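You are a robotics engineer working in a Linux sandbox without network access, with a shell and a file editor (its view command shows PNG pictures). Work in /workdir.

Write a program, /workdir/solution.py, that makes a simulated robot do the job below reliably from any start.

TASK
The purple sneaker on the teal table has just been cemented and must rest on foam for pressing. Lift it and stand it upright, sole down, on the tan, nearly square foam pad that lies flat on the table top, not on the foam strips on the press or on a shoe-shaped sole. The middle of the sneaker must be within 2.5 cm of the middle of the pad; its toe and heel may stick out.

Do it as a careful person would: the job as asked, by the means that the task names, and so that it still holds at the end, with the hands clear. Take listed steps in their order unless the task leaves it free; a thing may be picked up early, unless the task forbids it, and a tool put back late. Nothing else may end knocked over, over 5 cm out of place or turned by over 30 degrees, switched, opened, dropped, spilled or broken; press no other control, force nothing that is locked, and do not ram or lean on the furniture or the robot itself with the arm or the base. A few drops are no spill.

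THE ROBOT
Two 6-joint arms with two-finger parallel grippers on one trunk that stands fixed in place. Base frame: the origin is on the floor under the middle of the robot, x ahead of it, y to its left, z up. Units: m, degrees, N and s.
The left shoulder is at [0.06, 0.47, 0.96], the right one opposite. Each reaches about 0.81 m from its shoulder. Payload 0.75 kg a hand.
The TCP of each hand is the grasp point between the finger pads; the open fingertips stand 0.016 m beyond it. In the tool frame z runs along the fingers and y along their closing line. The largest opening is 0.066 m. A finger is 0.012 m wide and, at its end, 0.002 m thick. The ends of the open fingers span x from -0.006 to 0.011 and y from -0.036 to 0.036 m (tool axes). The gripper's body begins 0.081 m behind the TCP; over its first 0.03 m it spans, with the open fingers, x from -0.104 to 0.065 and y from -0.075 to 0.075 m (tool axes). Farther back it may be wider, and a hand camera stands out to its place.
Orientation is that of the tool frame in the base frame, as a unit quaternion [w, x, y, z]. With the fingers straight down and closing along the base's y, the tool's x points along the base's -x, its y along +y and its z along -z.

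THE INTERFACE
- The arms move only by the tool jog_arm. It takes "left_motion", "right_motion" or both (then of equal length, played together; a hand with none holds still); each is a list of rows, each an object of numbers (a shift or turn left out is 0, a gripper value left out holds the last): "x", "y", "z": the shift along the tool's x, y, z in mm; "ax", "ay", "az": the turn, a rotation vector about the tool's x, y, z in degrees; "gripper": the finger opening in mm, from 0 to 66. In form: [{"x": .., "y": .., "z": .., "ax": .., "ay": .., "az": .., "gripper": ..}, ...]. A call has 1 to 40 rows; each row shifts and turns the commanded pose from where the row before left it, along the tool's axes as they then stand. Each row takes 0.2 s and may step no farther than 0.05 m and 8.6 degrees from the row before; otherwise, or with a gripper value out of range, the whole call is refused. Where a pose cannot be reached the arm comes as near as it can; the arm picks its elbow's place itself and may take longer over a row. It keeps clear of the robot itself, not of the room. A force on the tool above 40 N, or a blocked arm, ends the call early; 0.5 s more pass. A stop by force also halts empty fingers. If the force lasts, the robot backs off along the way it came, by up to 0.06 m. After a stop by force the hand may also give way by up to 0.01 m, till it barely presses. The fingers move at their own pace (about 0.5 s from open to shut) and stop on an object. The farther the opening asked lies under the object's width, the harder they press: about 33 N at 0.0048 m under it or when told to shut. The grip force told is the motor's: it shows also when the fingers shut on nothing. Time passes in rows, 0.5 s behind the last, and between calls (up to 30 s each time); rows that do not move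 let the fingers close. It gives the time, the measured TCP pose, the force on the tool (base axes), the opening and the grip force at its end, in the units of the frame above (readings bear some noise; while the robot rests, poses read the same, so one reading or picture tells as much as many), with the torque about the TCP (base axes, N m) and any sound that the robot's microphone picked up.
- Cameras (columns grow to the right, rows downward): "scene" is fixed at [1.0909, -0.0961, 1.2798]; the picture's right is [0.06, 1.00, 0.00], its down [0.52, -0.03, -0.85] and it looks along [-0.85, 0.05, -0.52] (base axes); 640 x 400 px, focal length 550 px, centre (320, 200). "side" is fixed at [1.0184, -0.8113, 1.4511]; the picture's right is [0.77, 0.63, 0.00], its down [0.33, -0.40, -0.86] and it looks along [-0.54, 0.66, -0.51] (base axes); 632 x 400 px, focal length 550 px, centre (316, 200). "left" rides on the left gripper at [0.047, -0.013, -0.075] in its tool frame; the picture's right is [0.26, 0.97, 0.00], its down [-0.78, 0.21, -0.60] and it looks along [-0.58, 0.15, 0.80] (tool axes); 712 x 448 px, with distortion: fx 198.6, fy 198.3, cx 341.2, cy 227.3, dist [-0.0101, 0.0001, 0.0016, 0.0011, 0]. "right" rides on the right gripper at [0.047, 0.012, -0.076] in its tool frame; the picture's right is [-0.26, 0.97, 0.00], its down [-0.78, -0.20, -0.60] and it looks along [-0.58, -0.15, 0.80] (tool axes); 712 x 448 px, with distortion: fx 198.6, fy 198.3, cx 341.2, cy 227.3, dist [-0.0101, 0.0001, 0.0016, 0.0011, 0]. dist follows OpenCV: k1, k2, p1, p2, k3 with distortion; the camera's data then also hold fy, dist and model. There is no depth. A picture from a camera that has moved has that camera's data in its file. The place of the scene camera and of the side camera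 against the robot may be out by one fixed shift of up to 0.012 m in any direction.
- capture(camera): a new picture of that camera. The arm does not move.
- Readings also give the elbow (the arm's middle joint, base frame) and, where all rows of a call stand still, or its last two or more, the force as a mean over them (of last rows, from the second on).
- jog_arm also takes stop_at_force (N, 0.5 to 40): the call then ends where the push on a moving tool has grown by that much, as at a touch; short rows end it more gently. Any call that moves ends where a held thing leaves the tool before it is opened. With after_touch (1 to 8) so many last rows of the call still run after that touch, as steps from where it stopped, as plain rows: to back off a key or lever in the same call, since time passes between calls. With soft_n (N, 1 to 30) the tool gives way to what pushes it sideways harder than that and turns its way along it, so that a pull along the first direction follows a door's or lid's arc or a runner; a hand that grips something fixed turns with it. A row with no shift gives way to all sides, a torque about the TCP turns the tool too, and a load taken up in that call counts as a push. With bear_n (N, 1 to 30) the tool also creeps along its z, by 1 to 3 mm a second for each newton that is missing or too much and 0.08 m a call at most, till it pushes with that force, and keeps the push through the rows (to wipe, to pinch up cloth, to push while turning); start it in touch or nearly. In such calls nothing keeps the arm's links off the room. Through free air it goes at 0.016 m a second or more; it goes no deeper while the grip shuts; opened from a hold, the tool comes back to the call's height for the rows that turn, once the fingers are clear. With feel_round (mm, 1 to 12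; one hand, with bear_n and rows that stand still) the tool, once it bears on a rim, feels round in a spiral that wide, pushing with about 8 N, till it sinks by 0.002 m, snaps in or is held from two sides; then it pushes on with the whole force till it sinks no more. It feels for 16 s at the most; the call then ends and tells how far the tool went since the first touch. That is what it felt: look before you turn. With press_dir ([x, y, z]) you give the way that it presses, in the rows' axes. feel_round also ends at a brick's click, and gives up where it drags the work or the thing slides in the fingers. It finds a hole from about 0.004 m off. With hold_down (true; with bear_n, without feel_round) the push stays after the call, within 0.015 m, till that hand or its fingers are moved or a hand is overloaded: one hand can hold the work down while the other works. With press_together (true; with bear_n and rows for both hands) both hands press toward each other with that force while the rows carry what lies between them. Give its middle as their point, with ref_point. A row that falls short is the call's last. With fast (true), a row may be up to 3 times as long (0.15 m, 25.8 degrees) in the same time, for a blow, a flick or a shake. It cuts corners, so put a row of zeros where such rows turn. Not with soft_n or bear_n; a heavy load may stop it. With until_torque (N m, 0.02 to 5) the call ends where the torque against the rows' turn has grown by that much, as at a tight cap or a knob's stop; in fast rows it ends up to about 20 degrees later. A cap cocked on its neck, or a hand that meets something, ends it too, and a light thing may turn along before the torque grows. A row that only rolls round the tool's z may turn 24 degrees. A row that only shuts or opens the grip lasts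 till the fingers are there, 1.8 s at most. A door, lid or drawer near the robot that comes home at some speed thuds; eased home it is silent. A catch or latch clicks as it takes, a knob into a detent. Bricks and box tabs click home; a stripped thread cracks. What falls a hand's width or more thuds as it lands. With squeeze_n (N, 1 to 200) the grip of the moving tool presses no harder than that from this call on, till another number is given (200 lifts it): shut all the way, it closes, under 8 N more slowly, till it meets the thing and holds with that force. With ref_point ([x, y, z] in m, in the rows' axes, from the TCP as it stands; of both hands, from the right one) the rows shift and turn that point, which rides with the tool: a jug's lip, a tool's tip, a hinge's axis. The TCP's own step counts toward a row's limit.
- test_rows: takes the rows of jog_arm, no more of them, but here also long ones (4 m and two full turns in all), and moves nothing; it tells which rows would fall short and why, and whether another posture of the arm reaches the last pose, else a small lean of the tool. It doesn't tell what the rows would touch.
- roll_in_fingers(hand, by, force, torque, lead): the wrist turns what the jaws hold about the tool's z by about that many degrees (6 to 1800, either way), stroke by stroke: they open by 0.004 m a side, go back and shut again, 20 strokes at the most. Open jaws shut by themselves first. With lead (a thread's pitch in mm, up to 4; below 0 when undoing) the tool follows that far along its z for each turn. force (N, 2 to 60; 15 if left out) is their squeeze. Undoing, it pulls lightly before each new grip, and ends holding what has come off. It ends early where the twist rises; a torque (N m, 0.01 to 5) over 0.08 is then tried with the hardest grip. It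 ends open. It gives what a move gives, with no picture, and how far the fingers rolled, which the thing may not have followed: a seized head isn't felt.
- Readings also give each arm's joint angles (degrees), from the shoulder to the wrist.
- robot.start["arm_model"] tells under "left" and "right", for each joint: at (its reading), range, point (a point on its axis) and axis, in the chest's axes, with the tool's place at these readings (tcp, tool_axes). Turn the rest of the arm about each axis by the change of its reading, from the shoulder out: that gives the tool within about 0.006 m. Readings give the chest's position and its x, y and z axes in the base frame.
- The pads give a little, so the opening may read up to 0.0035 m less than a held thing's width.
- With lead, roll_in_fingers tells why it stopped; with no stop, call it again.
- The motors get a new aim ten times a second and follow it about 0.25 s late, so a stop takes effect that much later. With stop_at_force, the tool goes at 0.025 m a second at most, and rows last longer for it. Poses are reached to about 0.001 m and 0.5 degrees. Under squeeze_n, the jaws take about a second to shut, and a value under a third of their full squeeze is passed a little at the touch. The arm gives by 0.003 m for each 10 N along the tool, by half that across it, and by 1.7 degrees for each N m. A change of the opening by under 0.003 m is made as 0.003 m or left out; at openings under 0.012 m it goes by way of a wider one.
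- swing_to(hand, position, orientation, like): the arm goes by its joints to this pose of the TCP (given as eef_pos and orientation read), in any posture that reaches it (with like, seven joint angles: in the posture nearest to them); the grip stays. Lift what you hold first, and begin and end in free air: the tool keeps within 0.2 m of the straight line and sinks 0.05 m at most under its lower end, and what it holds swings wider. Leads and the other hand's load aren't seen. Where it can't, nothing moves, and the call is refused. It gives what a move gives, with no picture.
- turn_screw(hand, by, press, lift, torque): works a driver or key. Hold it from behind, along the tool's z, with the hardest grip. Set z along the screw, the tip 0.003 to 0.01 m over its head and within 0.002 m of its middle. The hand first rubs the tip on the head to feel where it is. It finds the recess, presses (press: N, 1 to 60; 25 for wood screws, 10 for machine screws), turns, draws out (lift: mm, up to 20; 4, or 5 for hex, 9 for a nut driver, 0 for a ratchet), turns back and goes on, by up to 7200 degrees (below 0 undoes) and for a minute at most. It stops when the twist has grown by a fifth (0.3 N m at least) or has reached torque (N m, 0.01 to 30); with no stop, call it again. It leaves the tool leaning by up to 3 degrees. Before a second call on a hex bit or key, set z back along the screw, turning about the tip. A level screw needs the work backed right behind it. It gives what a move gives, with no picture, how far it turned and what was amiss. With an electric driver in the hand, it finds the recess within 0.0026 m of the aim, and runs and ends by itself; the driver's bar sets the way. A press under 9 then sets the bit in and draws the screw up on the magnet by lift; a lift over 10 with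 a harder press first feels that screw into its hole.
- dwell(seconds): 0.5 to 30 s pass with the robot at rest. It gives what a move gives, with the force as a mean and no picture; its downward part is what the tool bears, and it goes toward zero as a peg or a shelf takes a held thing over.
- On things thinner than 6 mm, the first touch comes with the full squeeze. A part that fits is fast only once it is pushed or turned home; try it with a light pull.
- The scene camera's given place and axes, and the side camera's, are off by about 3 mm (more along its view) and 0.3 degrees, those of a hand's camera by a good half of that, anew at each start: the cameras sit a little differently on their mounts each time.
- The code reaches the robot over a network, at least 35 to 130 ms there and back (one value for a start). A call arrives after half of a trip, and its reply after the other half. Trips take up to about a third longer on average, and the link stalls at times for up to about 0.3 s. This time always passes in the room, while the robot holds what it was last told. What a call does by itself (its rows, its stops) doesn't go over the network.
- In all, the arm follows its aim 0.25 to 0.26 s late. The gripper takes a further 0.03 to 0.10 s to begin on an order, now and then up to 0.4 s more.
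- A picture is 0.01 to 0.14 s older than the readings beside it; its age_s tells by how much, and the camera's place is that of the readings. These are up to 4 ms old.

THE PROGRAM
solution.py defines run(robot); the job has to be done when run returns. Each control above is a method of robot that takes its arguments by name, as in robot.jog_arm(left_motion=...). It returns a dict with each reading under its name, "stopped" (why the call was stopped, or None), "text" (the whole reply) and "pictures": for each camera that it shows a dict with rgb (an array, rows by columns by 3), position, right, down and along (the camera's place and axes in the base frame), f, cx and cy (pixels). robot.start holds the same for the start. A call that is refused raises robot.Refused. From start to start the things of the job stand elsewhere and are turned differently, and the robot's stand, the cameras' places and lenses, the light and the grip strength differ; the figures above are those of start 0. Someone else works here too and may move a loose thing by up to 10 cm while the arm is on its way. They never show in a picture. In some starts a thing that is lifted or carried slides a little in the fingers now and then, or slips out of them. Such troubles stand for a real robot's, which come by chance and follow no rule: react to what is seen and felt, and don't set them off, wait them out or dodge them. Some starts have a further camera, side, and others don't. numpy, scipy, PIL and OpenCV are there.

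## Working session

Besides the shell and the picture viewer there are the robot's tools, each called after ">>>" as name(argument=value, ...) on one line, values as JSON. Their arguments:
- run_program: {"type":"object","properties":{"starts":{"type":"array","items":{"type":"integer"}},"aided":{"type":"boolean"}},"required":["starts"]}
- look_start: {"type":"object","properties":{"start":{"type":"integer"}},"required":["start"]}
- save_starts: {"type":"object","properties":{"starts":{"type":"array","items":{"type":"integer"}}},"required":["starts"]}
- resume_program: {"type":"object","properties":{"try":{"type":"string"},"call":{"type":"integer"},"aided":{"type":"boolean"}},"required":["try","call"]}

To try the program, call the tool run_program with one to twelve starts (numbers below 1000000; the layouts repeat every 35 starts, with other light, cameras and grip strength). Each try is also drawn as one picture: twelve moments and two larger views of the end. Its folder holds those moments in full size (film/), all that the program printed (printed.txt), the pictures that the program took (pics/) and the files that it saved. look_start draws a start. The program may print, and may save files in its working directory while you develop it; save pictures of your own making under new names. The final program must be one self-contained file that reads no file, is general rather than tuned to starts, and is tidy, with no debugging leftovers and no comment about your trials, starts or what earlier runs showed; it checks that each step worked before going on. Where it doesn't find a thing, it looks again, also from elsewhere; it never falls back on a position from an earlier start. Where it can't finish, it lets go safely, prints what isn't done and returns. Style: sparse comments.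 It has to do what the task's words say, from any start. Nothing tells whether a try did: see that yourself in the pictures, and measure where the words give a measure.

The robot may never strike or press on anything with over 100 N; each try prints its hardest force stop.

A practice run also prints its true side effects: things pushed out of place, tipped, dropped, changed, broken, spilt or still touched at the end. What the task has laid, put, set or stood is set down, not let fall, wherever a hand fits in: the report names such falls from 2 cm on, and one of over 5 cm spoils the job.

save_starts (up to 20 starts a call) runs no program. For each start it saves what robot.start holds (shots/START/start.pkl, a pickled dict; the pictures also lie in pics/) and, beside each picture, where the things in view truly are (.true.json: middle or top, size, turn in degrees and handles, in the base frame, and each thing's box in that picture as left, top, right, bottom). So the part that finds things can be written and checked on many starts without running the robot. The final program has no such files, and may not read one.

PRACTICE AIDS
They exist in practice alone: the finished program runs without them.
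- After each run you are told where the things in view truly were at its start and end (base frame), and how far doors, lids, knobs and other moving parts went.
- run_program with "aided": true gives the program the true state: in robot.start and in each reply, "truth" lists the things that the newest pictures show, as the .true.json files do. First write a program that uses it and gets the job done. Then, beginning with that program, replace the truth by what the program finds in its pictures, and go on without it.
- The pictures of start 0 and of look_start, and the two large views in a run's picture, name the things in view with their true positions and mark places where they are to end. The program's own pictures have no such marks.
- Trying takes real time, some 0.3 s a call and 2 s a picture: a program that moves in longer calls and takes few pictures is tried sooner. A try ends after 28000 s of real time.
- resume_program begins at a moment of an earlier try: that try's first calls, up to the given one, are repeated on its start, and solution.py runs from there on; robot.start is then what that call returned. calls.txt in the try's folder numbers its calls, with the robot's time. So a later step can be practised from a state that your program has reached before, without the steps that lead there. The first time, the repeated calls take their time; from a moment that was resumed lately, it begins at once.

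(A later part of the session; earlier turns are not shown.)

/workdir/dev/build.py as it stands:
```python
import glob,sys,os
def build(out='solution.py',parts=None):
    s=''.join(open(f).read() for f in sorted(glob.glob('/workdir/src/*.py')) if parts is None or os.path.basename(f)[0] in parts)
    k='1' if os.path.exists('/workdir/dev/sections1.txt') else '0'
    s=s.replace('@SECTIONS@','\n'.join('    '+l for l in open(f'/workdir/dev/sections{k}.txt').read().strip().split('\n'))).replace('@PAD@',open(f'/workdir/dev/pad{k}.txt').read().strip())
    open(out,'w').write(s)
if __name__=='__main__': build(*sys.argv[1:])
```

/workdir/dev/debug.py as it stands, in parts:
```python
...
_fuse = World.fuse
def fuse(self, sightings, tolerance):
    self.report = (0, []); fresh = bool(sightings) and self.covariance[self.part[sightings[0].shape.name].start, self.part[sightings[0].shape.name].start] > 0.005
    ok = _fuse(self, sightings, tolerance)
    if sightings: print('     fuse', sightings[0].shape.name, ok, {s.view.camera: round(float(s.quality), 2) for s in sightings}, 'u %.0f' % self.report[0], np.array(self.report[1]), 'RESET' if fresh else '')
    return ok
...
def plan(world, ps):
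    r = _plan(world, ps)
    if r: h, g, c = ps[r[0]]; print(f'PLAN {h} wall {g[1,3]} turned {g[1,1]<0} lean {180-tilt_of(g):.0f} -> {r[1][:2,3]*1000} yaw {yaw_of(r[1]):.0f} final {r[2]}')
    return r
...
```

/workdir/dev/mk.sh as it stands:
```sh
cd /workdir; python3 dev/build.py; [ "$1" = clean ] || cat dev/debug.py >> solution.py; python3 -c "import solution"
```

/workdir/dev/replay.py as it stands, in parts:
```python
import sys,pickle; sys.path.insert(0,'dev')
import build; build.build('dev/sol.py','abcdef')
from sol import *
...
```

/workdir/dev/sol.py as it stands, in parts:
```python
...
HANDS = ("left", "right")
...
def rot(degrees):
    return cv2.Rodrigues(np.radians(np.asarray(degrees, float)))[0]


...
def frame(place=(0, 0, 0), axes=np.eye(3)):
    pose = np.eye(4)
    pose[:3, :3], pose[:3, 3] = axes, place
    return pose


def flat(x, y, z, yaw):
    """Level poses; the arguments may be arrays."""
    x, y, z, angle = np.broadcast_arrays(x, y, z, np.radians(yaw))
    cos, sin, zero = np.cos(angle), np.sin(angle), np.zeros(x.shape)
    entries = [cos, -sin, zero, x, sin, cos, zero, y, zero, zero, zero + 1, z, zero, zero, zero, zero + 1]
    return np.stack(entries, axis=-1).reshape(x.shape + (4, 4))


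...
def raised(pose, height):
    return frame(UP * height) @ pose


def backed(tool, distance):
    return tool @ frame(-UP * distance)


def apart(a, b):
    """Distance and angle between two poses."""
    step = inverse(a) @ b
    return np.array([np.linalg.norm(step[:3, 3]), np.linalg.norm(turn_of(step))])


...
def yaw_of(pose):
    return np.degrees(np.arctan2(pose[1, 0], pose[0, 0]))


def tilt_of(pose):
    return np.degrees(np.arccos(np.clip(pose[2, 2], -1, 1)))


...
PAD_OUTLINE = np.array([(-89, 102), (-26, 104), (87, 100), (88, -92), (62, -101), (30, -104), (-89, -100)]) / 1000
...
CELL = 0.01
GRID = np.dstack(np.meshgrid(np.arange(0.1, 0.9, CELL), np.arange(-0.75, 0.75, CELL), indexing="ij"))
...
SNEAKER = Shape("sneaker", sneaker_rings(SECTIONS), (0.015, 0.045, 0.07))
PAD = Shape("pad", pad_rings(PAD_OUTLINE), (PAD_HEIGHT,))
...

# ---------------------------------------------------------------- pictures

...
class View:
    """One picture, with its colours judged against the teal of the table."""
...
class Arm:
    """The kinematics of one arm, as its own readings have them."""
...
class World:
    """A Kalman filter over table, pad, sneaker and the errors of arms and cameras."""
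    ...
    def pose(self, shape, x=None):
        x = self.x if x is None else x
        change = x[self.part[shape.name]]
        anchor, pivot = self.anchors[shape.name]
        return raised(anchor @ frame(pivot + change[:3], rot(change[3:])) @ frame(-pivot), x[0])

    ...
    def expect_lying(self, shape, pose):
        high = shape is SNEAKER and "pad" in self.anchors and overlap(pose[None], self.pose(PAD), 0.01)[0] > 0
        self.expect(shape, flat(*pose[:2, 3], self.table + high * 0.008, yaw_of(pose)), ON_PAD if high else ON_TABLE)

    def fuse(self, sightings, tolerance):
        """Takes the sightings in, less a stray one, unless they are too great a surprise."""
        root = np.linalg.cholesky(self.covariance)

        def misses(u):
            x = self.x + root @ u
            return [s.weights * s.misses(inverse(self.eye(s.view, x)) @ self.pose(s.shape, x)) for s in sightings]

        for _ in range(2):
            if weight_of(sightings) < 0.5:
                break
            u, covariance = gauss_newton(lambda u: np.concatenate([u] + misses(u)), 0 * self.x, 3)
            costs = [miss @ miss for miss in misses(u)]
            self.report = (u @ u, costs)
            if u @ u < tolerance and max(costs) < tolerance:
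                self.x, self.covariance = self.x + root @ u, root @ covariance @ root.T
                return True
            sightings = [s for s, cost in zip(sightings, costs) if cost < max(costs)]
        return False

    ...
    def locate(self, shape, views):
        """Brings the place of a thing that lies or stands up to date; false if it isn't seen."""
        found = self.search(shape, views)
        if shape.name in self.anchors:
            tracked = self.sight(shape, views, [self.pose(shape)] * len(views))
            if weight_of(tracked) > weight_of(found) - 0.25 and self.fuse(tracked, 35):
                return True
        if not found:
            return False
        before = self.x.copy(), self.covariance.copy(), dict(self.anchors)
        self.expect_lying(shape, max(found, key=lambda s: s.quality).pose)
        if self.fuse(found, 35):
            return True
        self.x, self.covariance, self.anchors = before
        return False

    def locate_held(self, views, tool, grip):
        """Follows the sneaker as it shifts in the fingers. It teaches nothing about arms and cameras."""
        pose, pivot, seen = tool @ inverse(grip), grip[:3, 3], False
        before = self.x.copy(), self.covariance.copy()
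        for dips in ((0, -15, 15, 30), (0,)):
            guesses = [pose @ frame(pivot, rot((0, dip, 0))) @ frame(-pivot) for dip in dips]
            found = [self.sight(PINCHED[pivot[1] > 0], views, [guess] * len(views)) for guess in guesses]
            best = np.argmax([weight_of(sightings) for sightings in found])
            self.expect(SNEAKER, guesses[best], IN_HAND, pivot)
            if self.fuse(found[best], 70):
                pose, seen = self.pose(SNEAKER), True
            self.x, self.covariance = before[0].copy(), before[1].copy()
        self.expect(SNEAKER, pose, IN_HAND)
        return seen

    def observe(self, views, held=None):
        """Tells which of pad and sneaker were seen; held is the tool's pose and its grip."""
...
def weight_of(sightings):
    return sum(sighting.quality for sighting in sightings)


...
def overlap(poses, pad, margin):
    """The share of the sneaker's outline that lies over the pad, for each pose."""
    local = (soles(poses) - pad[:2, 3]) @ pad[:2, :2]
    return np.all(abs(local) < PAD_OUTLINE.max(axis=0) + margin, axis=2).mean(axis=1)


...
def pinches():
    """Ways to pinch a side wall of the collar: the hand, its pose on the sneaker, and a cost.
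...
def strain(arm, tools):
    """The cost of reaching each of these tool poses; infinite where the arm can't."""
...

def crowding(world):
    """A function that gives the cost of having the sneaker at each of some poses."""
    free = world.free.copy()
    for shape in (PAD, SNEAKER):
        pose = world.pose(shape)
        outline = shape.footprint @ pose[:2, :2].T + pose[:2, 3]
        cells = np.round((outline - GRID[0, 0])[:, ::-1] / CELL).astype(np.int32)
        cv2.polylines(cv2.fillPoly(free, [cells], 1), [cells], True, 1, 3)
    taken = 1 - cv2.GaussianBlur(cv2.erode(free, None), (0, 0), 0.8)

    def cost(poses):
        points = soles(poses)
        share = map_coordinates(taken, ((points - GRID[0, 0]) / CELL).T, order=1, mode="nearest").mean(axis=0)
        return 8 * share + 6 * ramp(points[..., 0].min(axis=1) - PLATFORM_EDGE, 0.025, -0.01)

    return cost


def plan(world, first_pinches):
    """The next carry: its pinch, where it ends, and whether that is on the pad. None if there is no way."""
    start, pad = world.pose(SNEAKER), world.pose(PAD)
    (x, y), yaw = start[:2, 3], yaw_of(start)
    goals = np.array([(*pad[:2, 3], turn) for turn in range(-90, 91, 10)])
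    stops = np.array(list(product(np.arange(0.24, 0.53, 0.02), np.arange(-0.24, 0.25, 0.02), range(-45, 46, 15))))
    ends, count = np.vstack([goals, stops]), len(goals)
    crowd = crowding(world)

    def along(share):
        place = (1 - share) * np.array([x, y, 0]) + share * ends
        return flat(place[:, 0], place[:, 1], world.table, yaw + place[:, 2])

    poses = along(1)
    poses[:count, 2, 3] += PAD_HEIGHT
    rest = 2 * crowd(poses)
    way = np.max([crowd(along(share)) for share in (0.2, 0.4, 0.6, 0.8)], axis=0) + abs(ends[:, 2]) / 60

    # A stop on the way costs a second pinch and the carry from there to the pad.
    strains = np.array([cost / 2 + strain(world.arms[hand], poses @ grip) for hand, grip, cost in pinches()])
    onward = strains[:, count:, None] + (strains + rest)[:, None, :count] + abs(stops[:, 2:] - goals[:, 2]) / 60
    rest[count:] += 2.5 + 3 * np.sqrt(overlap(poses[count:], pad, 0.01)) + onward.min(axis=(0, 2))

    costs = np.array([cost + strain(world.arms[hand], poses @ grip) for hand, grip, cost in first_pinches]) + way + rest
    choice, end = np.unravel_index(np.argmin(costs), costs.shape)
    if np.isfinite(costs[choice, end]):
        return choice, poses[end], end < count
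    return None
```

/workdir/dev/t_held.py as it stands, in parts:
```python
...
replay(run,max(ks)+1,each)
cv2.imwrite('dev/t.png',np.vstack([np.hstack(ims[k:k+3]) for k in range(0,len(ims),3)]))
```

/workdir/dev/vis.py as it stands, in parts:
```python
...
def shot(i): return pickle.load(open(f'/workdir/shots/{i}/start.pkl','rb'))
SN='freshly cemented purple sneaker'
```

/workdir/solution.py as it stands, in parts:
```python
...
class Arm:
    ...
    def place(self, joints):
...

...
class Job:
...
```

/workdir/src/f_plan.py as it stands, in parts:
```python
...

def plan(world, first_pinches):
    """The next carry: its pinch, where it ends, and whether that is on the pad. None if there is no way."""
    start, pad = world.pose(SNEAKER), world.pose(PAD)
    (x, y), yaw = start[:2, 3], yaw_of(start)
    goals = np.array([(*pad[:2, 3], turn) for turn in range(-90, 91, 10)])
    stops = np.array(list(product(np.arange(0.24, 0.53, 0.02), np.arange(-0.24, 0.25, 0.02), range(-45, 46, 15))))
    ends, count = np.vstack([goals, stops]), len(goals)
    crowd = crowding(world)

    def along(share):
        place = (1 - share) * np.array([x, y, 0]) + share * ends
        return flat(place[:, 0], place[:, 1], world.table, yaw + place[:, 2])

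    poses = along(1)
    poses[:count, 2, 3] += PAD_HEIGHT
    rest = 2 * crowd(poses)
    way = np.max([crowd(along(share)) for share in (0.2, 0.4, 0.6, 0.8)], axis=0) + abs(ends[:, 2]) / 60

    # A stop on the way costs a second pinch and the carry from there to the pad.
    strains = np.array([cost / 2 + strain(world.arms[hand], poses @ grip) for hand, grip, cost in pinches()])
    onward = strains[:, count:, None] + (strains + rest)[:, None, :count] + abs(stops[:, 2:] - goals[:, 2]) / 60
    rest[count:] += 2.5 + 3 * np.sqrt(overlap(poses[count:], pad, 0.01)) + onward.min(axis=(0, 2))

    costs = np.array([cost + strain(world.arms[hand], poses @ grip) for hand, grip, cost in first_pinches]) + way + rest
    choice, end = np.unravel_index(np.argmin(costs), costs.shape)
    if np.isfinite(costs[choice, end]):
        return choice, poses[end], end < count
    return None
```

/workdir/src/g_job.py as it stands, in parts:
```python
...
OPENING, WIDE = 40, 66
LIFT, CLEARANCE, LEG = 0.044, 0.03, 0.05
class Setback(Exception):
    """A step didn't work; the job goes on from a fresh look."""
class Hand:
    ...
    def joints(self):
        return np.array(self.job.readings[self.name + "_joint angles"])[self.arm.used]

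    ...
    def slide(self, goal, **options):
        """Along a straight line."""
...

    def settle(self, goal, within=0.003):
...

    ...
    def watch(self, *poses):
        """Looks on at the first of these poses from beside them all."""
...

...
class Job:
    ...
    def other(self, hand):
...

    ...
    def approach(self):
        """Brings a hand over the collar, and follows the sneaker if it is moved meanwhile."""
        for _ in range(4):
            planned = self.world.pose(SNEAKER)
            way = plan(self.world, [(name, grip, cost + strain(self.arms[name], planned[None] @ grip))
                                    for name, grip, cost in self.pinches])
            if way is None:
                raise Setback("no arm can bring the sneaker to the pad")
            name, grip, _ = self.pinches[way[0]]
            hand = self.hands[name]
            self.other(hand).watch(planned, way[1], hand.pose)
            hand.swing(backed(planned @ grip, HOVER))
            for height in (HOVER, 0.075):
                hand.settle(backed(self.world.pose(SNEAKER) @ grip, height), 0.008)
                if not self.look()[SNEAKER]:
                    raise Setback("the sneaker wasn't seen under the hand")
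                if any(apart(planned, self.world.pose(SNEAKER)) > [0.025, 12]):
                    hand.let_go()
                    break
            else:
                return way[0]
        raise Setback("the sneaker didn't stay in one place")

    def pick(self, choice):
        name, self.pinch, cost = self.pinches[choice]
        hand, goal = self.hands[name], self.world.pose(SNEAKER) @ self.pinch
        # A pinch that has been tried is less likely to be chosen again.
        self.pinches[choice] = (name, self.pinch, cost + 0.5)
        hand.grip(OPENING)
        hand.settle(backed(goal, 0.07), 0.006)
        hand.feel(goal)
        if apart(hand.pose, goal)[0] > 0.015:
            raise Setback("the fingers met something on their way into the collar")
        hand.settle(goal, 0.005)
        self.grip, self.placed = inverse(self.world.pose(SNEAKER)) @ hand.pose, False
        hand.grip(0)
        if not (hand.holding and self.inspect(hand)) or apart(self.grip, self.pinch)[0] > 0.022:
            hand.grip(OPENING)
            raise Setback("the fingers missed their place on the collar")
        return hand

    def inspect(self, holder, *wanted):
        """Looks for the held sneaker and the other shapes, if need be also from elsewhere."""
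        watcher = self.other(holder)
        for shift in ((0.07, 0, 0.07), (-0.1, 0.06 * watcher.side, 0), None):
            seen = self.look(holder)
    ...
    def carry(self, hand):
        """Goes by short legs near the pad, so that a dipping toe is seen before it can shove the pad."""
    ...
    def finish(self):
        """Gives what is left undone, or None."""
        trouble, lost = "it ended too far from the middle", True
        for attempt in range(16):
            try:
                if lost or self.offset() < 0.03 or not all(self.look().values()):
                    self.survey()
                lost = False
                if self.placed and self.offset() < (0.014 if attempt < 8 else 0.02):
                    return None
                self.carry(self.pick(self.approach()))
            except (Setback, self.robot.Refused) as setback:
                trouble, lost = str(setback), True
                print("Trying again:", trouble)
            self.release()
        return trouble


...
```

View /workdir/runs/016_start68/film.png

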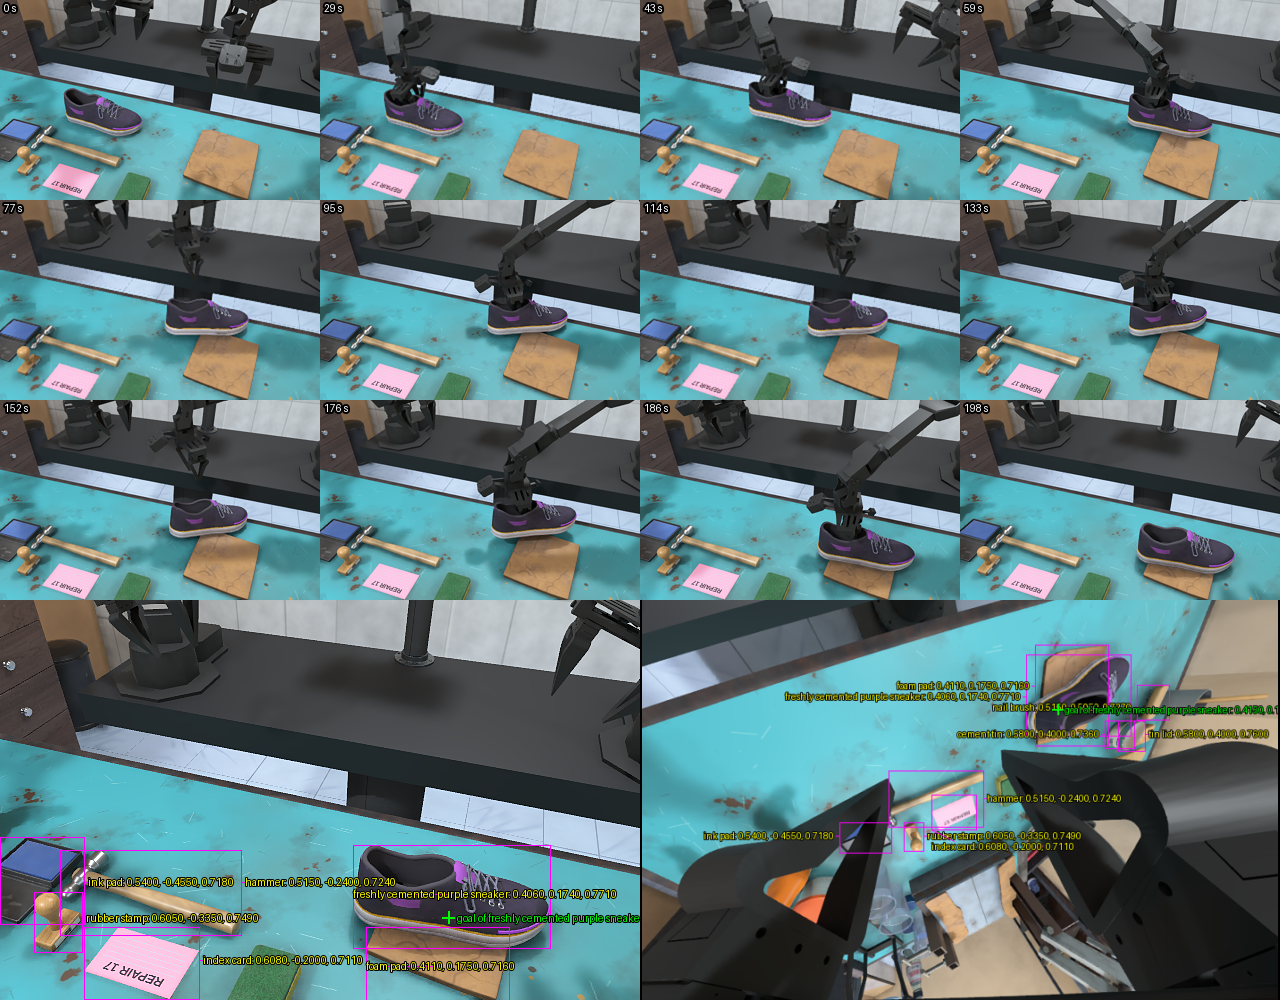

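```bash
cd /workdir && export OMP_NUM_THREADS=1 OPENBLAS_NUM_THREADS=1 && python3 - <<'EOF'
def sub(p,*pairs):
    s=open(p).read()
    for a,b in pairs:
        assert s.count(a)==1,(p,a,s.count(a))
        s=s.replace(a,b)
    open(p,'w').write(s)
sub('src/f_plan.py',
('''def crowding(world):''','''def entry(arm, place, pinch):
    """The tool's pose on the sneaker as the fingers go in, and its cost.

    Where reach is short, the hand leans over to the side of its wall; the sneaker tips along as the fingers shut.
    """
    rolls = np.array([0, 8, 16, 24])
    grips = np.array([frame(pinch[:3, 3], rot((-roll * np.sign(pinch[1, 3]), 0, 0)) @ pinch[:3, :3]) for roll in rolls])
    costs = strain(arm, place @ grips) + rolls
    return grips[np.argmin(costs)], costs.min()


def crowding(world):'''),
('''2.5 + 3 * np.sqrt(overlap(poses[count:], pad, 0.01)) +''','''2.5 + 12 * np.sqrt(overlap(poses[count:], pad, 0.015)) +'''))
sub('src/e_world.py',
('''    def fuse(self, sightings, tolerance):
        """Takes the sightings in, less a stray one, unless they are too great a surprise."""''',
'''    def fuse(self, sightings, weight, tolerance):
        """Takes the sightings in, less a stray one, unless they weigh too little or are too great a surprise."""'''),
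('weight_of(sightings) < 0.5','weight_of(sightings) < weight'),
('self.fuse(tracked, 35)','self.fuse(tracked, 0.3, 35)'),
('self.fuse(found, 35)','self.fuse(found, 0.5, 35)'),
('self.fuse(found[best], 70)','self.fuse(found[best], 0.35, 70)'))
sub('src/g_job.py',
('''            way = plan(self.world, [(name, grip, cost + strain(self.arms[name], planned[None] @ grip))
                                    for name, grip, cost in self.pinches])
''','''            entries = [entry(self.arms[name], planned, pinch) for name, pinch, _ in self.pinches]
            way = plan(self.world, [(name, pinch, cost + extra)
                                    for (name, pinch, cost), (_, extra) in zip(self.pinches, entries)])
'''),
('''            name, grip, _ = self.pinches[way[0]]
            hand = self.hands[name]
            self.other(hand).watch(planned, way[1], hand.pose)
''','''            choice, end, _ = way
            hand, grip = self.hands[self.pinches[choice][0]], entries[choice][0]
            self.other(hand).watch(planned, end, hand.pose)
'''),
('return way[0]','return choice, grip'),
('''    def pick(self, choice):
        name, self.pinch, cost = self.pinches[choice]
        hand, goal = self.hands[name], self.world.pose(SNEAKER) @ self.pinch
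''','''    def pick(self, choice, grip):
        name, self.pinch, cost = self.pinches[choice]
        hand, goal, lean = self.hands[name], self.world.pose(SNEAKER) @ grip, inverse(self.pinch) @ grip
'''),
('''        hand.grip(OPENING)
        hand.settle(backed(goal, 0.07), 0.006)''','''        hand.grip(OPENING + round(tilt_of(lean) / 2))
        hand.settle(backed(goal, 0.07), 0.006)'''),
('''inverse(self.world.pose(SNEAKER)) @ hand.pose, False''','''inverse(self.world.pose(SNEAKER)) @ hand.pose @ inverse(lean), False'''),
('''            raise Setback("the fingers missed their place on the collar")
''','''            raise Setback("the fingers missed their place on the collar")
        if tilt_of(lean) > 1:
            # Righting the sneaker about the wrist also draws it into reach.
            lifted, wrist = raised(hand.pose, CLEARANCE), frame(hand.arm.wrist)
            hand.slide(lifted)
            hand.slide(raised(lifted @ wrist @ inverse(lean) @ inverse(wrist), 0.01))
'''),
('self.carry(self.pick(self.approach()))','self.carry(self.pick(*self.approach()))'))
sub('dev/debug.py',
('def fuse(self, sightings, tolerance):','def fuse(self, sightings, *a):'),
('_fuse(self, sightings, tolerance)','_fuse(self, sightings, *a)'),
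("final {r[2]}')","final {r[2]} cost {c:.1f}')"))
EOF
cat > dev/t_plan.py <<'EOF'
import sys,time,copy; sys.path.insert(0,'dev')
import build; build.build('dev/sol.py','abcdef')
from vis import shot,truth,SN
from sol import *
np.set_printoptions(precision=3,suppress=True,linewidth=200)
ims=[]; rng=np.random.default_rng(0); N=int(sys.argv[1]); tot=np.zeros(5,int)
def full(W,P,draw=None):
    o=''; rolls=[]; over=0
    for leg in range(4):
        E=[entry(W.arms[n],W.pose(SNEAKER),g) for n,g,c in P]
        r=plan(W,[(n,g,c+e[1]) for (n,g,c),e in zip(P,E)])
        if r is None: return o+' NONE',None,0
        h,g,c=P[r[0]]; roll=round(apart(g,E[r[0]][0])[1]); rolls.append(roll)
        ov=0 if r[2] else overlap(r[1][None],W.pose(PAD),0.005)[0]; over=max(over,ov)
        o+=f' | {h} wall {g[1,3]} t {g[1,1]<0:d} lean {180-tilt_of(g):.0f} roll {roll} -> {r[1][:2,3]} yaw {yaw_of(r[1]):.0f}'+(f' OVER {ov:.2f}' if ov else '')
        if draw: draw(SNEAKER,r[1],(0,255,0) if r[2] else (255,255,0))
        if r[2]: return o,rolls,over
        W.expect_lying(SNEAKER,r[1])
    return o+' ENDLESS',None,0
for i in range(35):
    st=shot(i); arms={h:Arm(st,h) for h in HANDS}; pics=st['pictures']
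    W=World(arms,pics)
    views=[View(c,p,np.array(st[c+'_joint angles'])[arms[c].used] if c in HANDS else None) for c,p in pics.items()]
    W.observe(views); P=list(pinches()); s0,p0=W.pose(SNEAKER),W.pose(PAD); o=f'{i:2d} {s0[:2,3]} -> {p0[:2,3]}'
    im=cv2.cvtColor(cv2.resize((W.free*160).astype(np.uint8),None,fx=2,fy=2),cv2.COLOR_GRAY2BGR)
    def draw(sh,p,c): cv2.polylines(im,[np.round(((sh.footprint@p[:2,:2].T+p[:2,3]-GRID[0,0])/CELL*2+.5)[:,::-1]).astype(np.int32)],True,c,1)
    draw(PAD,p0,(0,200,255)); draw(SNEAKER,s0,(255,0,255)); crowd=crowding(W)
    for sh,p in ((SNEAKER,s0),(PAD,p0)):
        cv2.fillPoly(W.free,[np.round((sh.footprint*1.15@p[:2,:2].T+p[:2,3]-GRID[0,0])[:,::-1]/CELL).astype(np.int32)],1)
    print(o+full(W,P,draw)[0]); cv2.putText(im,str(i),(2,14),0,.5,(255,255,255)); ims.append(im)
    for k in range(N):
        a=rng.uniform(0,6.283); d=0.1*np.array([np.cos(a),np.sin(a)])*rng.uniform(.6,1); turn=rng.uniform(-30,30)
        s,p=s0,p0
        if k%4: s=flat(*(s0[:2,3]+d),W.table,yaw_of(s0)+turn)
        else: p=flat(*(p0[:2,3]+d),W.table,yaw_of(p0)+turn)
        if crowd(s[None])[0]>crowd(s0[None])[0]+2.5 or s[0,3]<0.22 or p[0,3]<0.24: continue
        W.expect_lying(PAD,p); W.expect_lying(SNEAKER,s); o,rolls,over=full(W,P)
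        tot+=[1,rolls is None,bool(rolls and max(rolls)),bool(rolls and len(rolls)>2),over>0]
        if rolls is None or max(rolls) or len(rolls)>2 or over: print('     ',s[:2,3],round(yaw_of(s)),p[:2,3],o)
print('total, none, rolled, three legs, over',tot)
cv2.imwrite('dev/t.png',np.vstack([np.hstack(ims[k:k+5]) for k in range(0,35,5)]))
EOF
time python3 dev/t_plan.py 16
```

```text
 0 [ 0.518 -0.165] -> [0.304 0.115] | right wall 0.028 t 0 lean 11 roll 0 -> [0.304 0.115] yaw 105
      [ 0.61  -0.155] 160 [0.304 0.115]  NONE
      [ 0.603 -0.202] 105 [0.304 0.115]  | right wall 0.028 t 0 lean 20 roll 8 -> [0.304 0.115] yaw 125
      [ 0.56  -0.081] 138 [0.304 0.115]  | right wall 0.028 t 0 lean 11 roll 16 -> [0.304 0.115] yaw 108
      [ 0.579 -0.104] 144 [0.304 0.115]  | right wall 0.028 t 1 lean 4 roll 16 -> [ 0.5 -0.1] yaw 114 | right wall 0.028 t 0 lean 20 roll 0 -> [0.304 0.115] yaw 124
      [ 0.605 -0.175] 144 [0.304 0.115]  | right wall 0.028 t 1 lean 4 roll 16 -> [ 0.5 -0.1] yaw 114 | right wall 0.028 t 0 lean 20 roll 0 -> [0.304 0.115] yaw 124
      [ 0.571 -0.209] 143 [0.304 0.115]  | right wall 0.028 t 1 lean 4 roll 8 -> [ 0.5 -0.1] yaw 113 | right wall 0.028 t 0 lean 20 roll 0 -> [0.304 0.115] yaw 123
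 1 [ 0.278 -0.031] -> [0.449 0.265] | right wall -0.033 t 0 lean 11 roll 0 -> [0.3  0.04] yaw 89 | left wall 0.028 t 1 lean 4 roll 0 -> [0.449 0.265] yaw 89
 2 [ 0.4   -0.018] -> [0.346 0.284] | right wall 0.028 t 0 lean 11 roll 0 -> [0.3  0.02] yaw 90 | left wall 0.028 t 1 lean 4 roll 0 -> [0.346 0.284] yaw 90
      [ 0.4   -0.018] 90 [0.376 0.207]  | right wall 0.028 t 0 lean 11 roll 0 -> [0.3  0.08] yaw 90 OVER 0.25 | left wall 0.028 t 1 lean 11 roll 0 -> [0.376 0.207] yaw 90
 3 [ 0.278 -0.232] -> [0.321 0.298] | right wall -0.033 t 0 lean 11 roll 0 -> [0.38 0.08] yaw 60 | left wall 0.028 t 1 lean 11 roll 0 -> [0.321 0.298] yaw 70
 4 [ 0.269 -0.276] -> [0.289 0.15 ] | right wall -0.033 t 0 lean 20 roll 0 -> [0.289 0.15 ] yaw 80
 5 [ 0.237 -0.28 ] -> [0.302 0.115] | right wall -0.033 t 0 lean 11 roll 0 -> [0.302 0.115] yaw 71
 6 [ 0.386 -0.207] -> [0.427 0.221] | right wall 0.028 t 0 lean 11 roll 0 -> [ 0.3 -0. ] yaw 90 | left wall 0.028 t 1 lean 4 roll 0 -> [0.427 0.221] yaw 90
      [ 0.386 -0.207] 90 [0.403 0.152]  | right wall 0.028 t 0 lean 11 roll 0 -> [0.3  0.04] yaw 90 OVER 0.23 | left wall 0.028 t 1 lean 4 roll 0 -> [0.403 0.152] yaw 90
 7 [ 0.262 -0.241] -> [0.366 0.137] | right wall -0.033 t 0 lean 20 roll 0 -> [0.366 0.137] yaw 59
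 8 [ 0.385 -0.15 ] -> [0.349 0.231] | right wall 0.028 t 0 lean 11 roll 0 -> [0.4  0.04] yaw 45 | left wall 0.028 t 1 lean 4 roll 0 -> [0.349 0.231] yaw 65
      [ 0.385 -0.15 ] 90 [0.348 0.167]  | right wall 0.028 t 0 lean 11 roll 0 -> [0.4  0.06] yaw 45 OVER 0.26 | left wall 0.028 t 1 lean 11 roll 0 -> [0.348 0.167] yaw 55
      [ 0.33  -0.109] 117 [0.349 0.231]  | right wall 0.028 t 0 lean 11 roll 0 -> [0.34 0.04] yaw 117 OVER 0.16 | left wall 0.028 t 1 lean 4 roll 0 -> [0.349 0.231] yaw 117
 9 [ 0.324 -0.248] -> [0.259 0.083] | right wall -0.033 t 0 lean 11 roll 0 -> [0.259 0.083] yaw 90
10 [ 0.281 -0.261] -> [0.355 0.102] | right wall -0.033 t 0 lean 20 roll 0 -> [0.355 0.102] yaw 90
11 [ 0.307 -0.147] -> [0.287 0.186] | right wall 0.028 t 0 lean 20 roll 0 -> [0.287 0.186] yaw 80
12 [ 0.335 -0.138] -> [0.327 0.115] | right wall 0.028 t 0 lean 20 roll 0 -> [0.327 0.115] yaw 90
      [ 0.335 -0.138] 90 [0.39  0.152]  | right wall 0.028 t 0 lean 11 roll 0 -> [0.32 0.04] yaw 120 OVER 0.25 | left wall 0.028 t 1 lean 4 roll 0 -> [0.39  0.152] yaw 120
      [ 0.335 -0.138] 90 [0.384 0.167]  | right wall 0.028 t 0 lean 11 roll 0 -> [0.32 0.06] yaw 120 OVER 0.21 | left wall 0.028 t 1 lean 4 roll 0 -> [0.384 0.167] yaw 120
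13 [ 0.321 -0.291] -> [0.324 0.085] | right wall 0.028 t 0 lean 11 roll 0 -> [0.324 0.085] yaw 90
14 [ 0.302 -0.194] -> [0.332 0.151] | right wall 0.028 t 0 lean 20 roll 0 -> [0.332 0.151] yaw 90
      [ 0.302 -0.194] 90 [0.37  0.202]  | right wall 0.028 t 0 lean 11 roll 0 -> [0.42 0.04] yaw 45 OVER 0.12 | left wall 0.028 t 1 lean 4 roll 0 -> [0.37  0.202] yaw 65
15 [ 0.346 -0.226] -> [0.373 0.096] | right wall 0.028 t 0 lean 20 roll 0 -> [0.373 0.096] yaw 90
16 [ 0.276 -0.156] -> [0.341 0.135] | right wall -0.033 t 0 lean 20 roll 0 -> [0.341 0.135] yaw 70
17 [ 0.368 -0.249] -> [0.372 0.09 ] | right wall 0.028 t 0 lean 11 roll 0 -> [0.372 0.09 ] yaw 80
18 [ 0.345 -0.235] -> [0.262 0.206] | right wall 0.028 t 0 lean 11 roll 0 -> [0.32 0.02] yaw 45 | left wall -0.033 t 1 lean 4 roll 0 -> [0.262 0.206] yaw 75
      [ 0.265 -0.243] 113 [0.262 0.206]  | right wall 0.028 t 0 lean 20 roll 0 -> [0.42 0.1 ] yaw 68 OVER 0.01 | left wall -0.033 t 1 lean 4 roll 0 -> [0.262 0.206] yaw 78
19 [ 0.278 -0.111] -> [0.328 0.303] | right wall -0.033 t 0 lean 11 roll 0 -> [0.34 0.08] yaw 60 | left wall 0.028 t 1 lean 11 roll 0 -> [0.328 0.303] yaw 70
20 [ 0.276 -0.076] -> [0.377 0.223] | right wall -0.033 t 0 lean 11 roll 0 -> [0.28 0.02] yaw 105 | left wall 0.028 t 1 lean 4 roll 0 -> [0.377 0.223] yaw 105
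21 [ 0.306 -0.272] -> [0.368 0.197] | right wall 0.028 t 0 lean 11 roll 0 -> [ 0.32 -0.02] yaw 46 | left wall 0.028 t 1 lean 4 roll 0 -> [0.368 0.197] yaw 66
      [ 0.387 -0.216] 101 [0.368 0.197]  | right wall 0.028 t 0 lean 11 roll 0 -> [0.3  0.04] yaw 101 OVER 0.21 | left wall 0.028 t 1 lean 4 roll 0 -> [0.368 0.197] yaw 101
      [ 0.306 -0.272] 91 [0.425 0.141]  | right wall 0.028 t 0 lean 11 roll 0 -> [0.3  0.02] yaw 91 OVER 0.14 | left wall 0.028 t 1 lean 4 roll 0 -> [0.425 0.141] yaw 91
      [ 0.341 -0.34 ] 111 [0.368 0.197]  | right wall 0.028 t 0 lean 11 roll 0 -> [0.32 0.04] yaw 111 OVER 0.21 | left wall 0.028 t 1 lean 4 roll 0 -> [0.368 0.197] yaw 111
22 [ 0.3   -0.085] -> [0.288 0.245] | right wall 0.028 t 0 lean 11 roll 0 -> [0.32 0.02] yaw 45 | left wall 0.028 t 1 lean 11 roll 0 -> [0.288 0.245] yaw 105
      [ 0.3   -0.085] 90 [0.337 0.184]  | right wall 0.028 t 0 lean 11 roll 0 -> [0.36 0.04] yaw 45 OVER 0.17 | left wall 0.028 t 1 lean 11 roll 0 -> [0.337 0.184] yaw 55
23 [ 0.344 -0.34 ] -> [0.298 0.257] | right wall 0.028 t 0 lean 11 roll 0 -> [0.32 0.04] yaw 45 | left wall 0.028 t 1 lean 11 roll 0 -> [0.298 0.257] yaw 85
24 [ 0.371 -0.304] -> [0.455 0.246] | right wall 0.028 t 0 lean 11 roll 0 -> [0.32 0.04] yaw 90 | left wall 0.028 t 1 lean 4 roll 0 -> [0.455 0.246] yaw 90
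25 [ 0.331 -0.196] -> [0.368 0.199] | right wall 0.028 t 0 lean 11 roll 0 -> [ 0.28 -0.  ] yaw 105 | left wall 0.028 t 1 lean 4 roll 0 -> [0.368 0.199] yaw 105
26 [ 0.254 -0.09 ] -> [0.286 0.296] | right wall -0.033 t 0 lean 11 roll 0 -> [0.32 0.04] yaw 90 | left wall 0.028 t 1 lean 4 roll 0 -> [0.286 0.296] yaw 90
27 [ 0.255 -0.125] -> [0.317 0.219] | right wall -0.033 t 0 lean 11 roll 0 -> [0.38 0.06] yaw 45 | left wall 0.028 t 1 lean 11 roll 0 -> [0.317 0.219] yaw 85
28 [ 0.284 -0.142] -> [0.293 0.168] | right wall 0.028 t 0 lean 20 roll 0 -> [0.293 0.168] yaw 90
      [ 0.284 -0.142] 90 [0.358 0.175]  | right wall -0.033 t 0 lean 11 roll 0 -> [0.28 0.02] yaw 105 OVER 0.15 | left wall 0.028 t 1 lean 4 roll 0 -> [0.358 0.175] yaw 105
      [ 0.284 -0.142] 90 [0.38  0.188]  | right wall -0.033 t 0 lean 11 roll 0 -> [0.28 0.02] yaw 105 OVER 0.09 | left wall 0.028 t 1 lean 4 roll 0 -> [0.38  0.188] yaw 105
29 [ 0.297 -0.246] -> [0.267 0.17 ] | right wall -0.033 t 0 lean 20 roll 0 -> [0.267 0.17 ] yaw 80
30 [ 0.282 -0.147] -> [0.372 0.243] | right wall -0.033 t 0 lean 11 roll 0 -> [0.3  0.02] yaw 91 | left wall 0.028 t 1 lean 4 roll 0 -> [0.372 0.243] yaw 91
      [ 0.282 -0.147] 91 [0.396 0.184]  | right wall -0.033 t 0 lean 11 roll 0 -> [0.26 0.02] yaw 91 OVER 0.07 | left wall -0.033 t 1 lean 4 roll 0 -> [0.396 0.184] yaw 91
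31 [ 0.397 -0.221] -> [0.328 0.307] | right wall 0.028 t 0 lean 11 roll 0 -> [0.3  0.06] yaw 90 | left wall 0.028 t 1 lean 4 roll 0 -> [0.328 0.307] yaw 90
32 [ 0.297 -0.202] -> [0.3   0.209] | right wall 0.028 t 0 lean 11 roll 0 -> [0.4  0.06] yaw 60 | left wall 0.028 t 1 lean 4 roll 0 -> [0.3   0.209] yaw 80
33 [ 0.378 -0.227] -> [0.416 0.175] | right wall 0.028 t 0 lean 11 roll 0 -> [0.3  0.08] yaw 90 OVER 0.20 | left wall 0.028 t 1 lean 11 roll 0 -> [0.416 0.175] yaw 90
      [ 0.436 -0.297] 80 [0.416 0.175]  | right wall 0.028 t 0 lean 11 roll 0 -> [0.32 0.04] yaw 95 OVER 0.20 | left wall 0.028 t 1 lean 4 roll 0 -> [0.416 0.175] yaw 95
      [ 0.464 -0.266] 84 [0.416 0.175]  | right wall 0.028 t 0 lean 11 roll 0 -> [0.3  0.08] yaw 84 OVER 0.24 | left wall 0.028 t 1 lean 11 roll 0 -> [0.416 0.175] yaw 84
      [ 0.405 -0.148] 114 [0.416 0.175]  | right wall 0.028 t 0 lean 11 roll 0 -> [0.34 0.06] yaw 114 OVER 0.17 | left wall 0.028 t 1 lean 4 roll 0 -> [0.416 0.175] yaw 114
      [ 0.301 -0.243] 105 [0.416 0.175]  | right wall 0.028 t 0 lean 11 roll 0 -> [0.32 0.04] yaw 105 OVER 0.14 | left wall 0.028 t 1 lean 4 roll 0 -> [0.416 0.175] yaw 105
      [ 0.41  -0.299] 104 [0.416 0.175]  | right wall 0.028 t 0 lean 11 roll 0 -> [0.32 0.04] yaw 104 OVER 0.15 | left wall 0.028 t 1 lean 4 roll 0 -> [0.416 0.175] yaw 104
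      [ 0.324 -0.151] 88 [0.416 0.175]  | right wall 0.028 t 0 lean 11 roll 0 -> [0.3  0.02] yaw 88 OVER 0.14 | left wall 0.028 t 1 lean 4 roll 0 -> [0.416 0.175] yaw 88
      [ 0.379 -0.142] 78 [0.416 0.175]  | right wall 0.028 t 0 lean 11 roll 0 -> [0.32 0.04] yaw 108 OVER 0.12 | left wall 0.028 t 1 lean 4 roll 0 -> [0.416 0.175] yaw 108
      [ 0.316 -0.205] 85 [0.416 0.175]  | right wall 0.028 t 0 lean 11 roll 0 -> [0.3  0.08] yaw 85 OVER 0.24 | left wall 0.028 t 1 lean 11 roll 0 -> [0.416 0.175] yaw 85
34 [ 0.331 -0.231] -> [0.329 0.098] | right wall 0.028 t 0 lean 11 roll 0 -> [0.329 0.098] yaw 90
      [ 0.331 -0.231] 90 [0.368 0.185]  | right wall 0.028 t 0 lean 11 roll 0 -> [0.3  0.04] yaw 120 OVER 0.14 | left wall 0.028 t 1 lean 4 roll 0 -> [0.368 0.185] yaw 120
total, none, rolled, three legs, over [432   1   5   0  24]
real	4m27.078s
user	4m24.948s
sys	0m1.535s
```

```bash
cd /workdir && export OMP_NUM_THREADS=1 OPENBLAS_NUM_THREADS=1 && python3 - <<'EOF'
def sub(p,*pairs):
    s=open(p).read()
    for a,b in pairs:
        assert s.count(a)==1,(p,a,s.count(a))
        s=s.replace(a,b)
    open(p,'w').write(s)
sub('src/f_plan.py',
('''def plan(world, first_pinches):''','''def rocking(poses, pad):
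    """The cost of resting on the pad's edge; the sneaker stands flat clear of the pad or with its weight on it."""
    middles = (poses[:, :2, 3] - pad[:2, 3]) @ pad[:2, :2]
    borne = np.all(abs(middles) < PAD_OUTLINE.max(axis=0) - 0.02, axis=1)
    return np.where(borne, 1, 12 * np.sqrt(overlap(poses, pad, 0.015)))


def plan(world, first_pinches):'''),
('''2.5 + 12 * np.sqrt(overlap(poses[count:], pad, 0.015)) +''','''2.5 + rocking(poses[count:], pad) +'''))
sub('dev/t_plan.py',
("ov=0 if r[2] else overlap(r[1][None],W.pose(PAD),0.005)[0];","ov=0 if r[2] or rocking(r[1][None],W.pose(PAD))[0]==1 else overlap(r[1][None],W.pose(PAD),0.005)[0];"),
("(f' OVER {ov:.2f}' if ov else '')","(f' OVER {ov:.2f}' if ov else ' BORNE' if not r[2] and rocking(r[1][None],W.pose(PAD))[0]==1 else '')"))
EOF
cat dev/pad1.txt 2>/dev/null || cat dev/pad0.txt; time python3 dev/t_plan.py 16 | cut -c1-210
```

```text
(-89, 102), (-26, 104), (87, 100), (88, -92), (62, -101), (30, -104), (-89, -100) 0 [ 0.518 -0.165] -> [0.304 0.115] | right wall 0.028 t 0 lean 11 roll 0 -> [0.304 0.115] yaw 105
      [ 0.61  -0.155] 160 [0.304 0.115]  NONE
      [ 0.603 -0.202] 105 [0.304 0.115]  | right wall 0.028 t 0 lean 20 roll 8 -> [0.304 0.115] yaw 125
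      [ 0.56  -0.081] 138 [0.304 0.115]  | right wall 0.028 t 0 lean 11 roll 16 -> [0.304 0.115] yaw 108
      [ 0.579 -0.104] 144 [0.304 0.115]  | right wall 0.028 t 1 lean 4 roll 16 -> [ 0.5 -0.1] yaw 114 | right wall 0.028 t 0 lean 20 roll 0 -> [0.304 0.115] yaw 124
      [ 0.605 -0.175] 144 [0.304 0.115]  | right wall 0.028 t 1 lean 4 roll 16 -> [ 0.5 -0.1] yaw 114 | right wall 0.028 t 0 lean 20 roll 0 -> [0.304 0.115] yaw 124
      [ 0.571 -0.209] 143 [0.304 0.115]  | right wall 0.028 t 1 lean 4 roll 8 -> [ 0.5 -0.1] yaw 113 | right wall 0.028 t 0 lean 20 roll 0 -> [0.304 0.115] yaw 123
 1 [ 0.278 -0.031] -> [0.449 0.265] | right wall -0.033 t 0 lean 11 roll 0 -> [0.3  0.04] yaw 89 | left wall 0.028 t 1 lean 4 roll 0 -> [0.449 0.265] yaw 89
 2 [ 0.4   -0.018] -> [0.346 0.284] | right wall 0.028 t 0 lean 11 roll 0 -> [0.3  0.02] yaw 90 | left wall 0.028 t 1 lean 4 roll 0 -> [0.346 0.284] yaw 90
 3 [ 0.278 -0.232] -> [0.321 0.298] | right wall -0.033 t 0 lean 11 roll 0 -> [0.38 0.08] yaw 60 | left wall 0.028 t 1 lean 11 roll 0 -> [0.321 0.298] yaw 70
 4 [ 0.269 -0.276] -> [0.289 0.15 ] | right wall -0.033 t 0 lean 20 roll 0 -> [0.289 0.15 ] yaw 80
 5 [ 0.237 -0.28 ] -> [0.302 0.115] | right wall -0.033 t 0 lean 11 roll 0 -> [0.302 0.115] yaw 71
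 6 [ 0.386 -0.207] -> [0.427 0.221] | right wall 0.028 t 0 lean 11 roll 0 -> [ 0.3 -0. ] yaw 90 | left wall 0.028 t 1 lean 4 roll 0 -> [0.427 0.221] yaw 90
 7 [ 0.262 -0.241] -> [0.366 0.137] | right wall -0.033 t 0 lean 20 roll 0 -> [0.366 0.137] yaw 59
 8 [ 0.385 -0.15 ] -> [0.349 0.231] | right wall 0.028 t 0 lean 20 roll 0 -> [0.34 0.14] yaw 90 BORNE | left wall 0.028 t 1 lean 11 roll 0 -> [0.349 0.231] yaw 90
 9 [ 0.324 -0.248] -> [0.259 0.083] | right wall -0.033 t 0 lean 11 roll 0 -> [0.259 0.083] yaw 90
10 [ 0.281 -0.261] -> [0.355 0.102] | right wall -0.033 t 0 lean 20 roll 0 -> [0.355 0.102] yaw 90
11 [ 0.307 -0.147] -> [0.287 0.186] | right wall 0.028 t 0 lean 20 roll 0 -> [0.287 0.186] yaw 80
12 [ 0.335 -0.138] -> [0.327 0.115] | right wall 0.028 t 0 lean 20 roll 0 -> [0.327 0.115] yaw 90
13 [ 0.321 -0.291] -> [0.324 0.085] | right wall 0.028 t 0 lean 11 roll 0 -> [0.324 0.085] yaw 90
14 [ 0.302 -0.194] -> [0.332 0.151] | right wall 0.028 t 0 lean 20 roll 0 -> [0.332 0.151] yaw 90
15 [ 0.346 -0.226] -> [0.373 0.096] | right wall 0.028 t 0 lean 20 roll 0 -> [0.373 0.096] yaw 90
16 [ 0.276 -0.156] -> [0.341 0.135] | right wall -0.033 t 0 lean 20 roll 0 -> [0.341 0.135] yaw 70
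17 [ 0.368 -0.249] -> [0.372 0.09 ] | right wall 0.028 t 0 lean 11 roll 0 -> [0.372 0.09 ] yaw 80
18 [ 0.345 -0.235] -> [0.262 0.206] | right wall 0.028 t 0 lean 11 roll 0 -> [0.32 0.02] yaw 45 | left wall -0.033 t 1 lean 4 roll 0 -> [0.262 0.206] yaw 75
19 [ 0.278 -0.111] -> [0.328 0.303] | right wall -0.033 t 0 lean 11 roll 0 -> [0.34 0.08] yaw 60 | left wall 0.028 t 1 lean 11 roll 0 -> [0.328 0.303] yaw 70
20 [ 0.276 -0.076] -> [0.377 0.223] | right wall -0.033 t 0 lean 11 roll 0 -> [0.28 0.02] yaw 105 | left wall 0.028 t 1 lean 4 roll 0 -> [0.377 0.223] yaw 105
21 [ 0.306 -0.272] -> [0.368 0.197] | right wall 0.028 t 0 lean 20 roll 0 -> [0.32 0.14] yaw 91 BORNE | left wall 0.028 t 1 lean 11 roll 0 -> [0.368 0.197] yaw 91
22 [ 0.3   -0.085] -> [0.288 0.245] | right wall 0.028 t 0 lean 11 roll 0 -> [0.32 0.02] yaw 45 | left wall 0.028 t 1 lean 11 roll 0 -> [0.288 0.245] yaw 105
23 [ 0.344 -0.34 ] -> [0.298 0.257] | right wall 0.028 t 0 lean 11 roll 0 -> [0.32 0.04] yaw 45 | left wall 0.028 t 1 lean 11 roll 0 -> [0.298 0.257] yaw 85
24 [ 0.371 -0.304] -> [0.455 0.246] | right wall 0.028 t 0 lean 11 roll 0 -> [0.32 0.04] yaw 90 | left wall 0.028 t 1 lean 4 roll 0 -> [0.455 0.246] yaw 90
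25 [ 0.331 -0.196] -> [0.368 0.199] | right wall 0.028 t 0 lean 20 roll 0 -> [0.3  0.16] yaw 90 BORNE | left wall 0.028 t 1 lean 11 roll 0 -> [0.368 0.199] yaw 90
26 [ 0.254 -0.09 ] -> [0.286 0.296] | right wall -0.033 t 0 lean 11 roll 0 -> [0.32 0.04] yaw 90 | left wall 0.028 t 1 lean 4 roll 0 -> [0.286 0.296] yaw 90
27 [ 0.255 -0.125] -> [0.317 0.219] | right wall -0.033 t 0 lean 11 roll 0 -> [0.38 0.06] yaw 45 | left wall 0.028 t 1 lean 11 roll 0 -> [0.317 0.219] yaw 85
28 [ 0.284 -0.142] -> [0.293 0.168] | right wall 0.028 t 0 lean 20 roll 0 -> [0.293 0.168] yaw 90
29 [ 0.297 -0.246] -> [0.267 0.17 ] | right wall -0.033 t 0 lean 20 roll 0 -> [0.267 0.17 ] yaw 80
30 [ 0.282 -0.147] -> [0.372 0.243] | right wall -0.033 t 0 lean 11 roll 0 -> [0.3  0.02] yaw 91 | left wall 0.028 t 1 lean 4 roll 0 -> [0.372 0.243] yaw 91
31 [ 0.397 -0.221] -> [0.328 0.307] | right wall 0.028 t 0 lean 11 roll 0 -> [0.3  0.06] yaw 90 | left wall 0.028 t 1 lean 4 roll 0 -> [0.328 0.307] yaw 90
32 [ 0.297 -0.202] -> [0.3   0.209] | right wall 0.028 t 0 lean 11 roll 0 -> [0.3  0.12] yaw 90 BORNE | left wall 0.028 t 1 lean 11 roll 0 -> [0.3   0.209] yaw 90
33 [ 0.378 -0.227] -> [0.416 0.175] | right wall 0.028 t 0 lean 20 roll 0 -> [0.34 0.12] yaw 90 BORNE | left wall 0.028 t 1 lean 11 roll 0 -> [0.416 0.175] yaw 90
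34 [ 0.331 -0.231] -> [0.329 0.098] | right wall 0.028 t 0 lean 11 roll 0 -> [0.329 0.098] yaw 90
total, none, rolled, three legs, over [432   1   5   0   0]
real	5m28.750s
user	5m19.419s
sys	0m1.939s
```

```bash
cd /workdir && export OMP_NUM_THREADS=1 OPENBLAS_NUM_THREADS=1 && sed -i 's/PAD_OUTLINE.max(axis=0) - 0.02, axis=1)/PAD_OUTLINE.max(axis=0) - 0.03, axis=1)/; s/np.where(borne, 1, 12/np.where(borne, 1.5, 12/' src/f_plan.py && sed -i 's/\[0\]==1 else/[0]==1.5 else/g' dev/t_plan.py && python3 dev/t_plan.py 0 | grep -E "BORNE|OVER|NONE|total" | cut -c1-200
bash dev/mk.sh && cat >> solution.py <<'EOF'
_entry = entry
_first = [True]
def entry(arm, place, pinch):
    if not _first[0]: return _entry(arm, place, pinch)
    roll = 24 if place[1, 3] > -0.2 else 16
    grip = frame(pinch[:3, 3], rot((-roll * np.sign(pinch[1, 3]), 0, 0)) @ pinch[:3, :3])
    return grip, strain(arm, place[None] @ grip)[0] + (50 if pinch[1, 3] < 0 else 0)
_pick = Job.pick
def pick(self, *a):
    _first[0] = False
    return _pick(self, *a)
Job.pick = pick
EOF
```

```text
21 [ 0.306 -0.272] -> [0.368 0.197] | right wall 0.028 t 0 lean 20 roll 0 -> [0.32 0.14] yaw 91 BORNE | left wall 0.028 t 1 lean 11 roll 0 -> [0.368 0.197] yaw 91
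33 [ 0.378 -0.227] -> [0.416 0.175] | right wall 0.028 t 0 lean 20 roll 0 -> [0.34 0.14] yaw 90 BORNE | left wall 0.028 t 1 lean 11 roll 0 -> [0.416 0.175] yaw 90
total, none, rolled, three legs, over [0 0 0 0 0]
```

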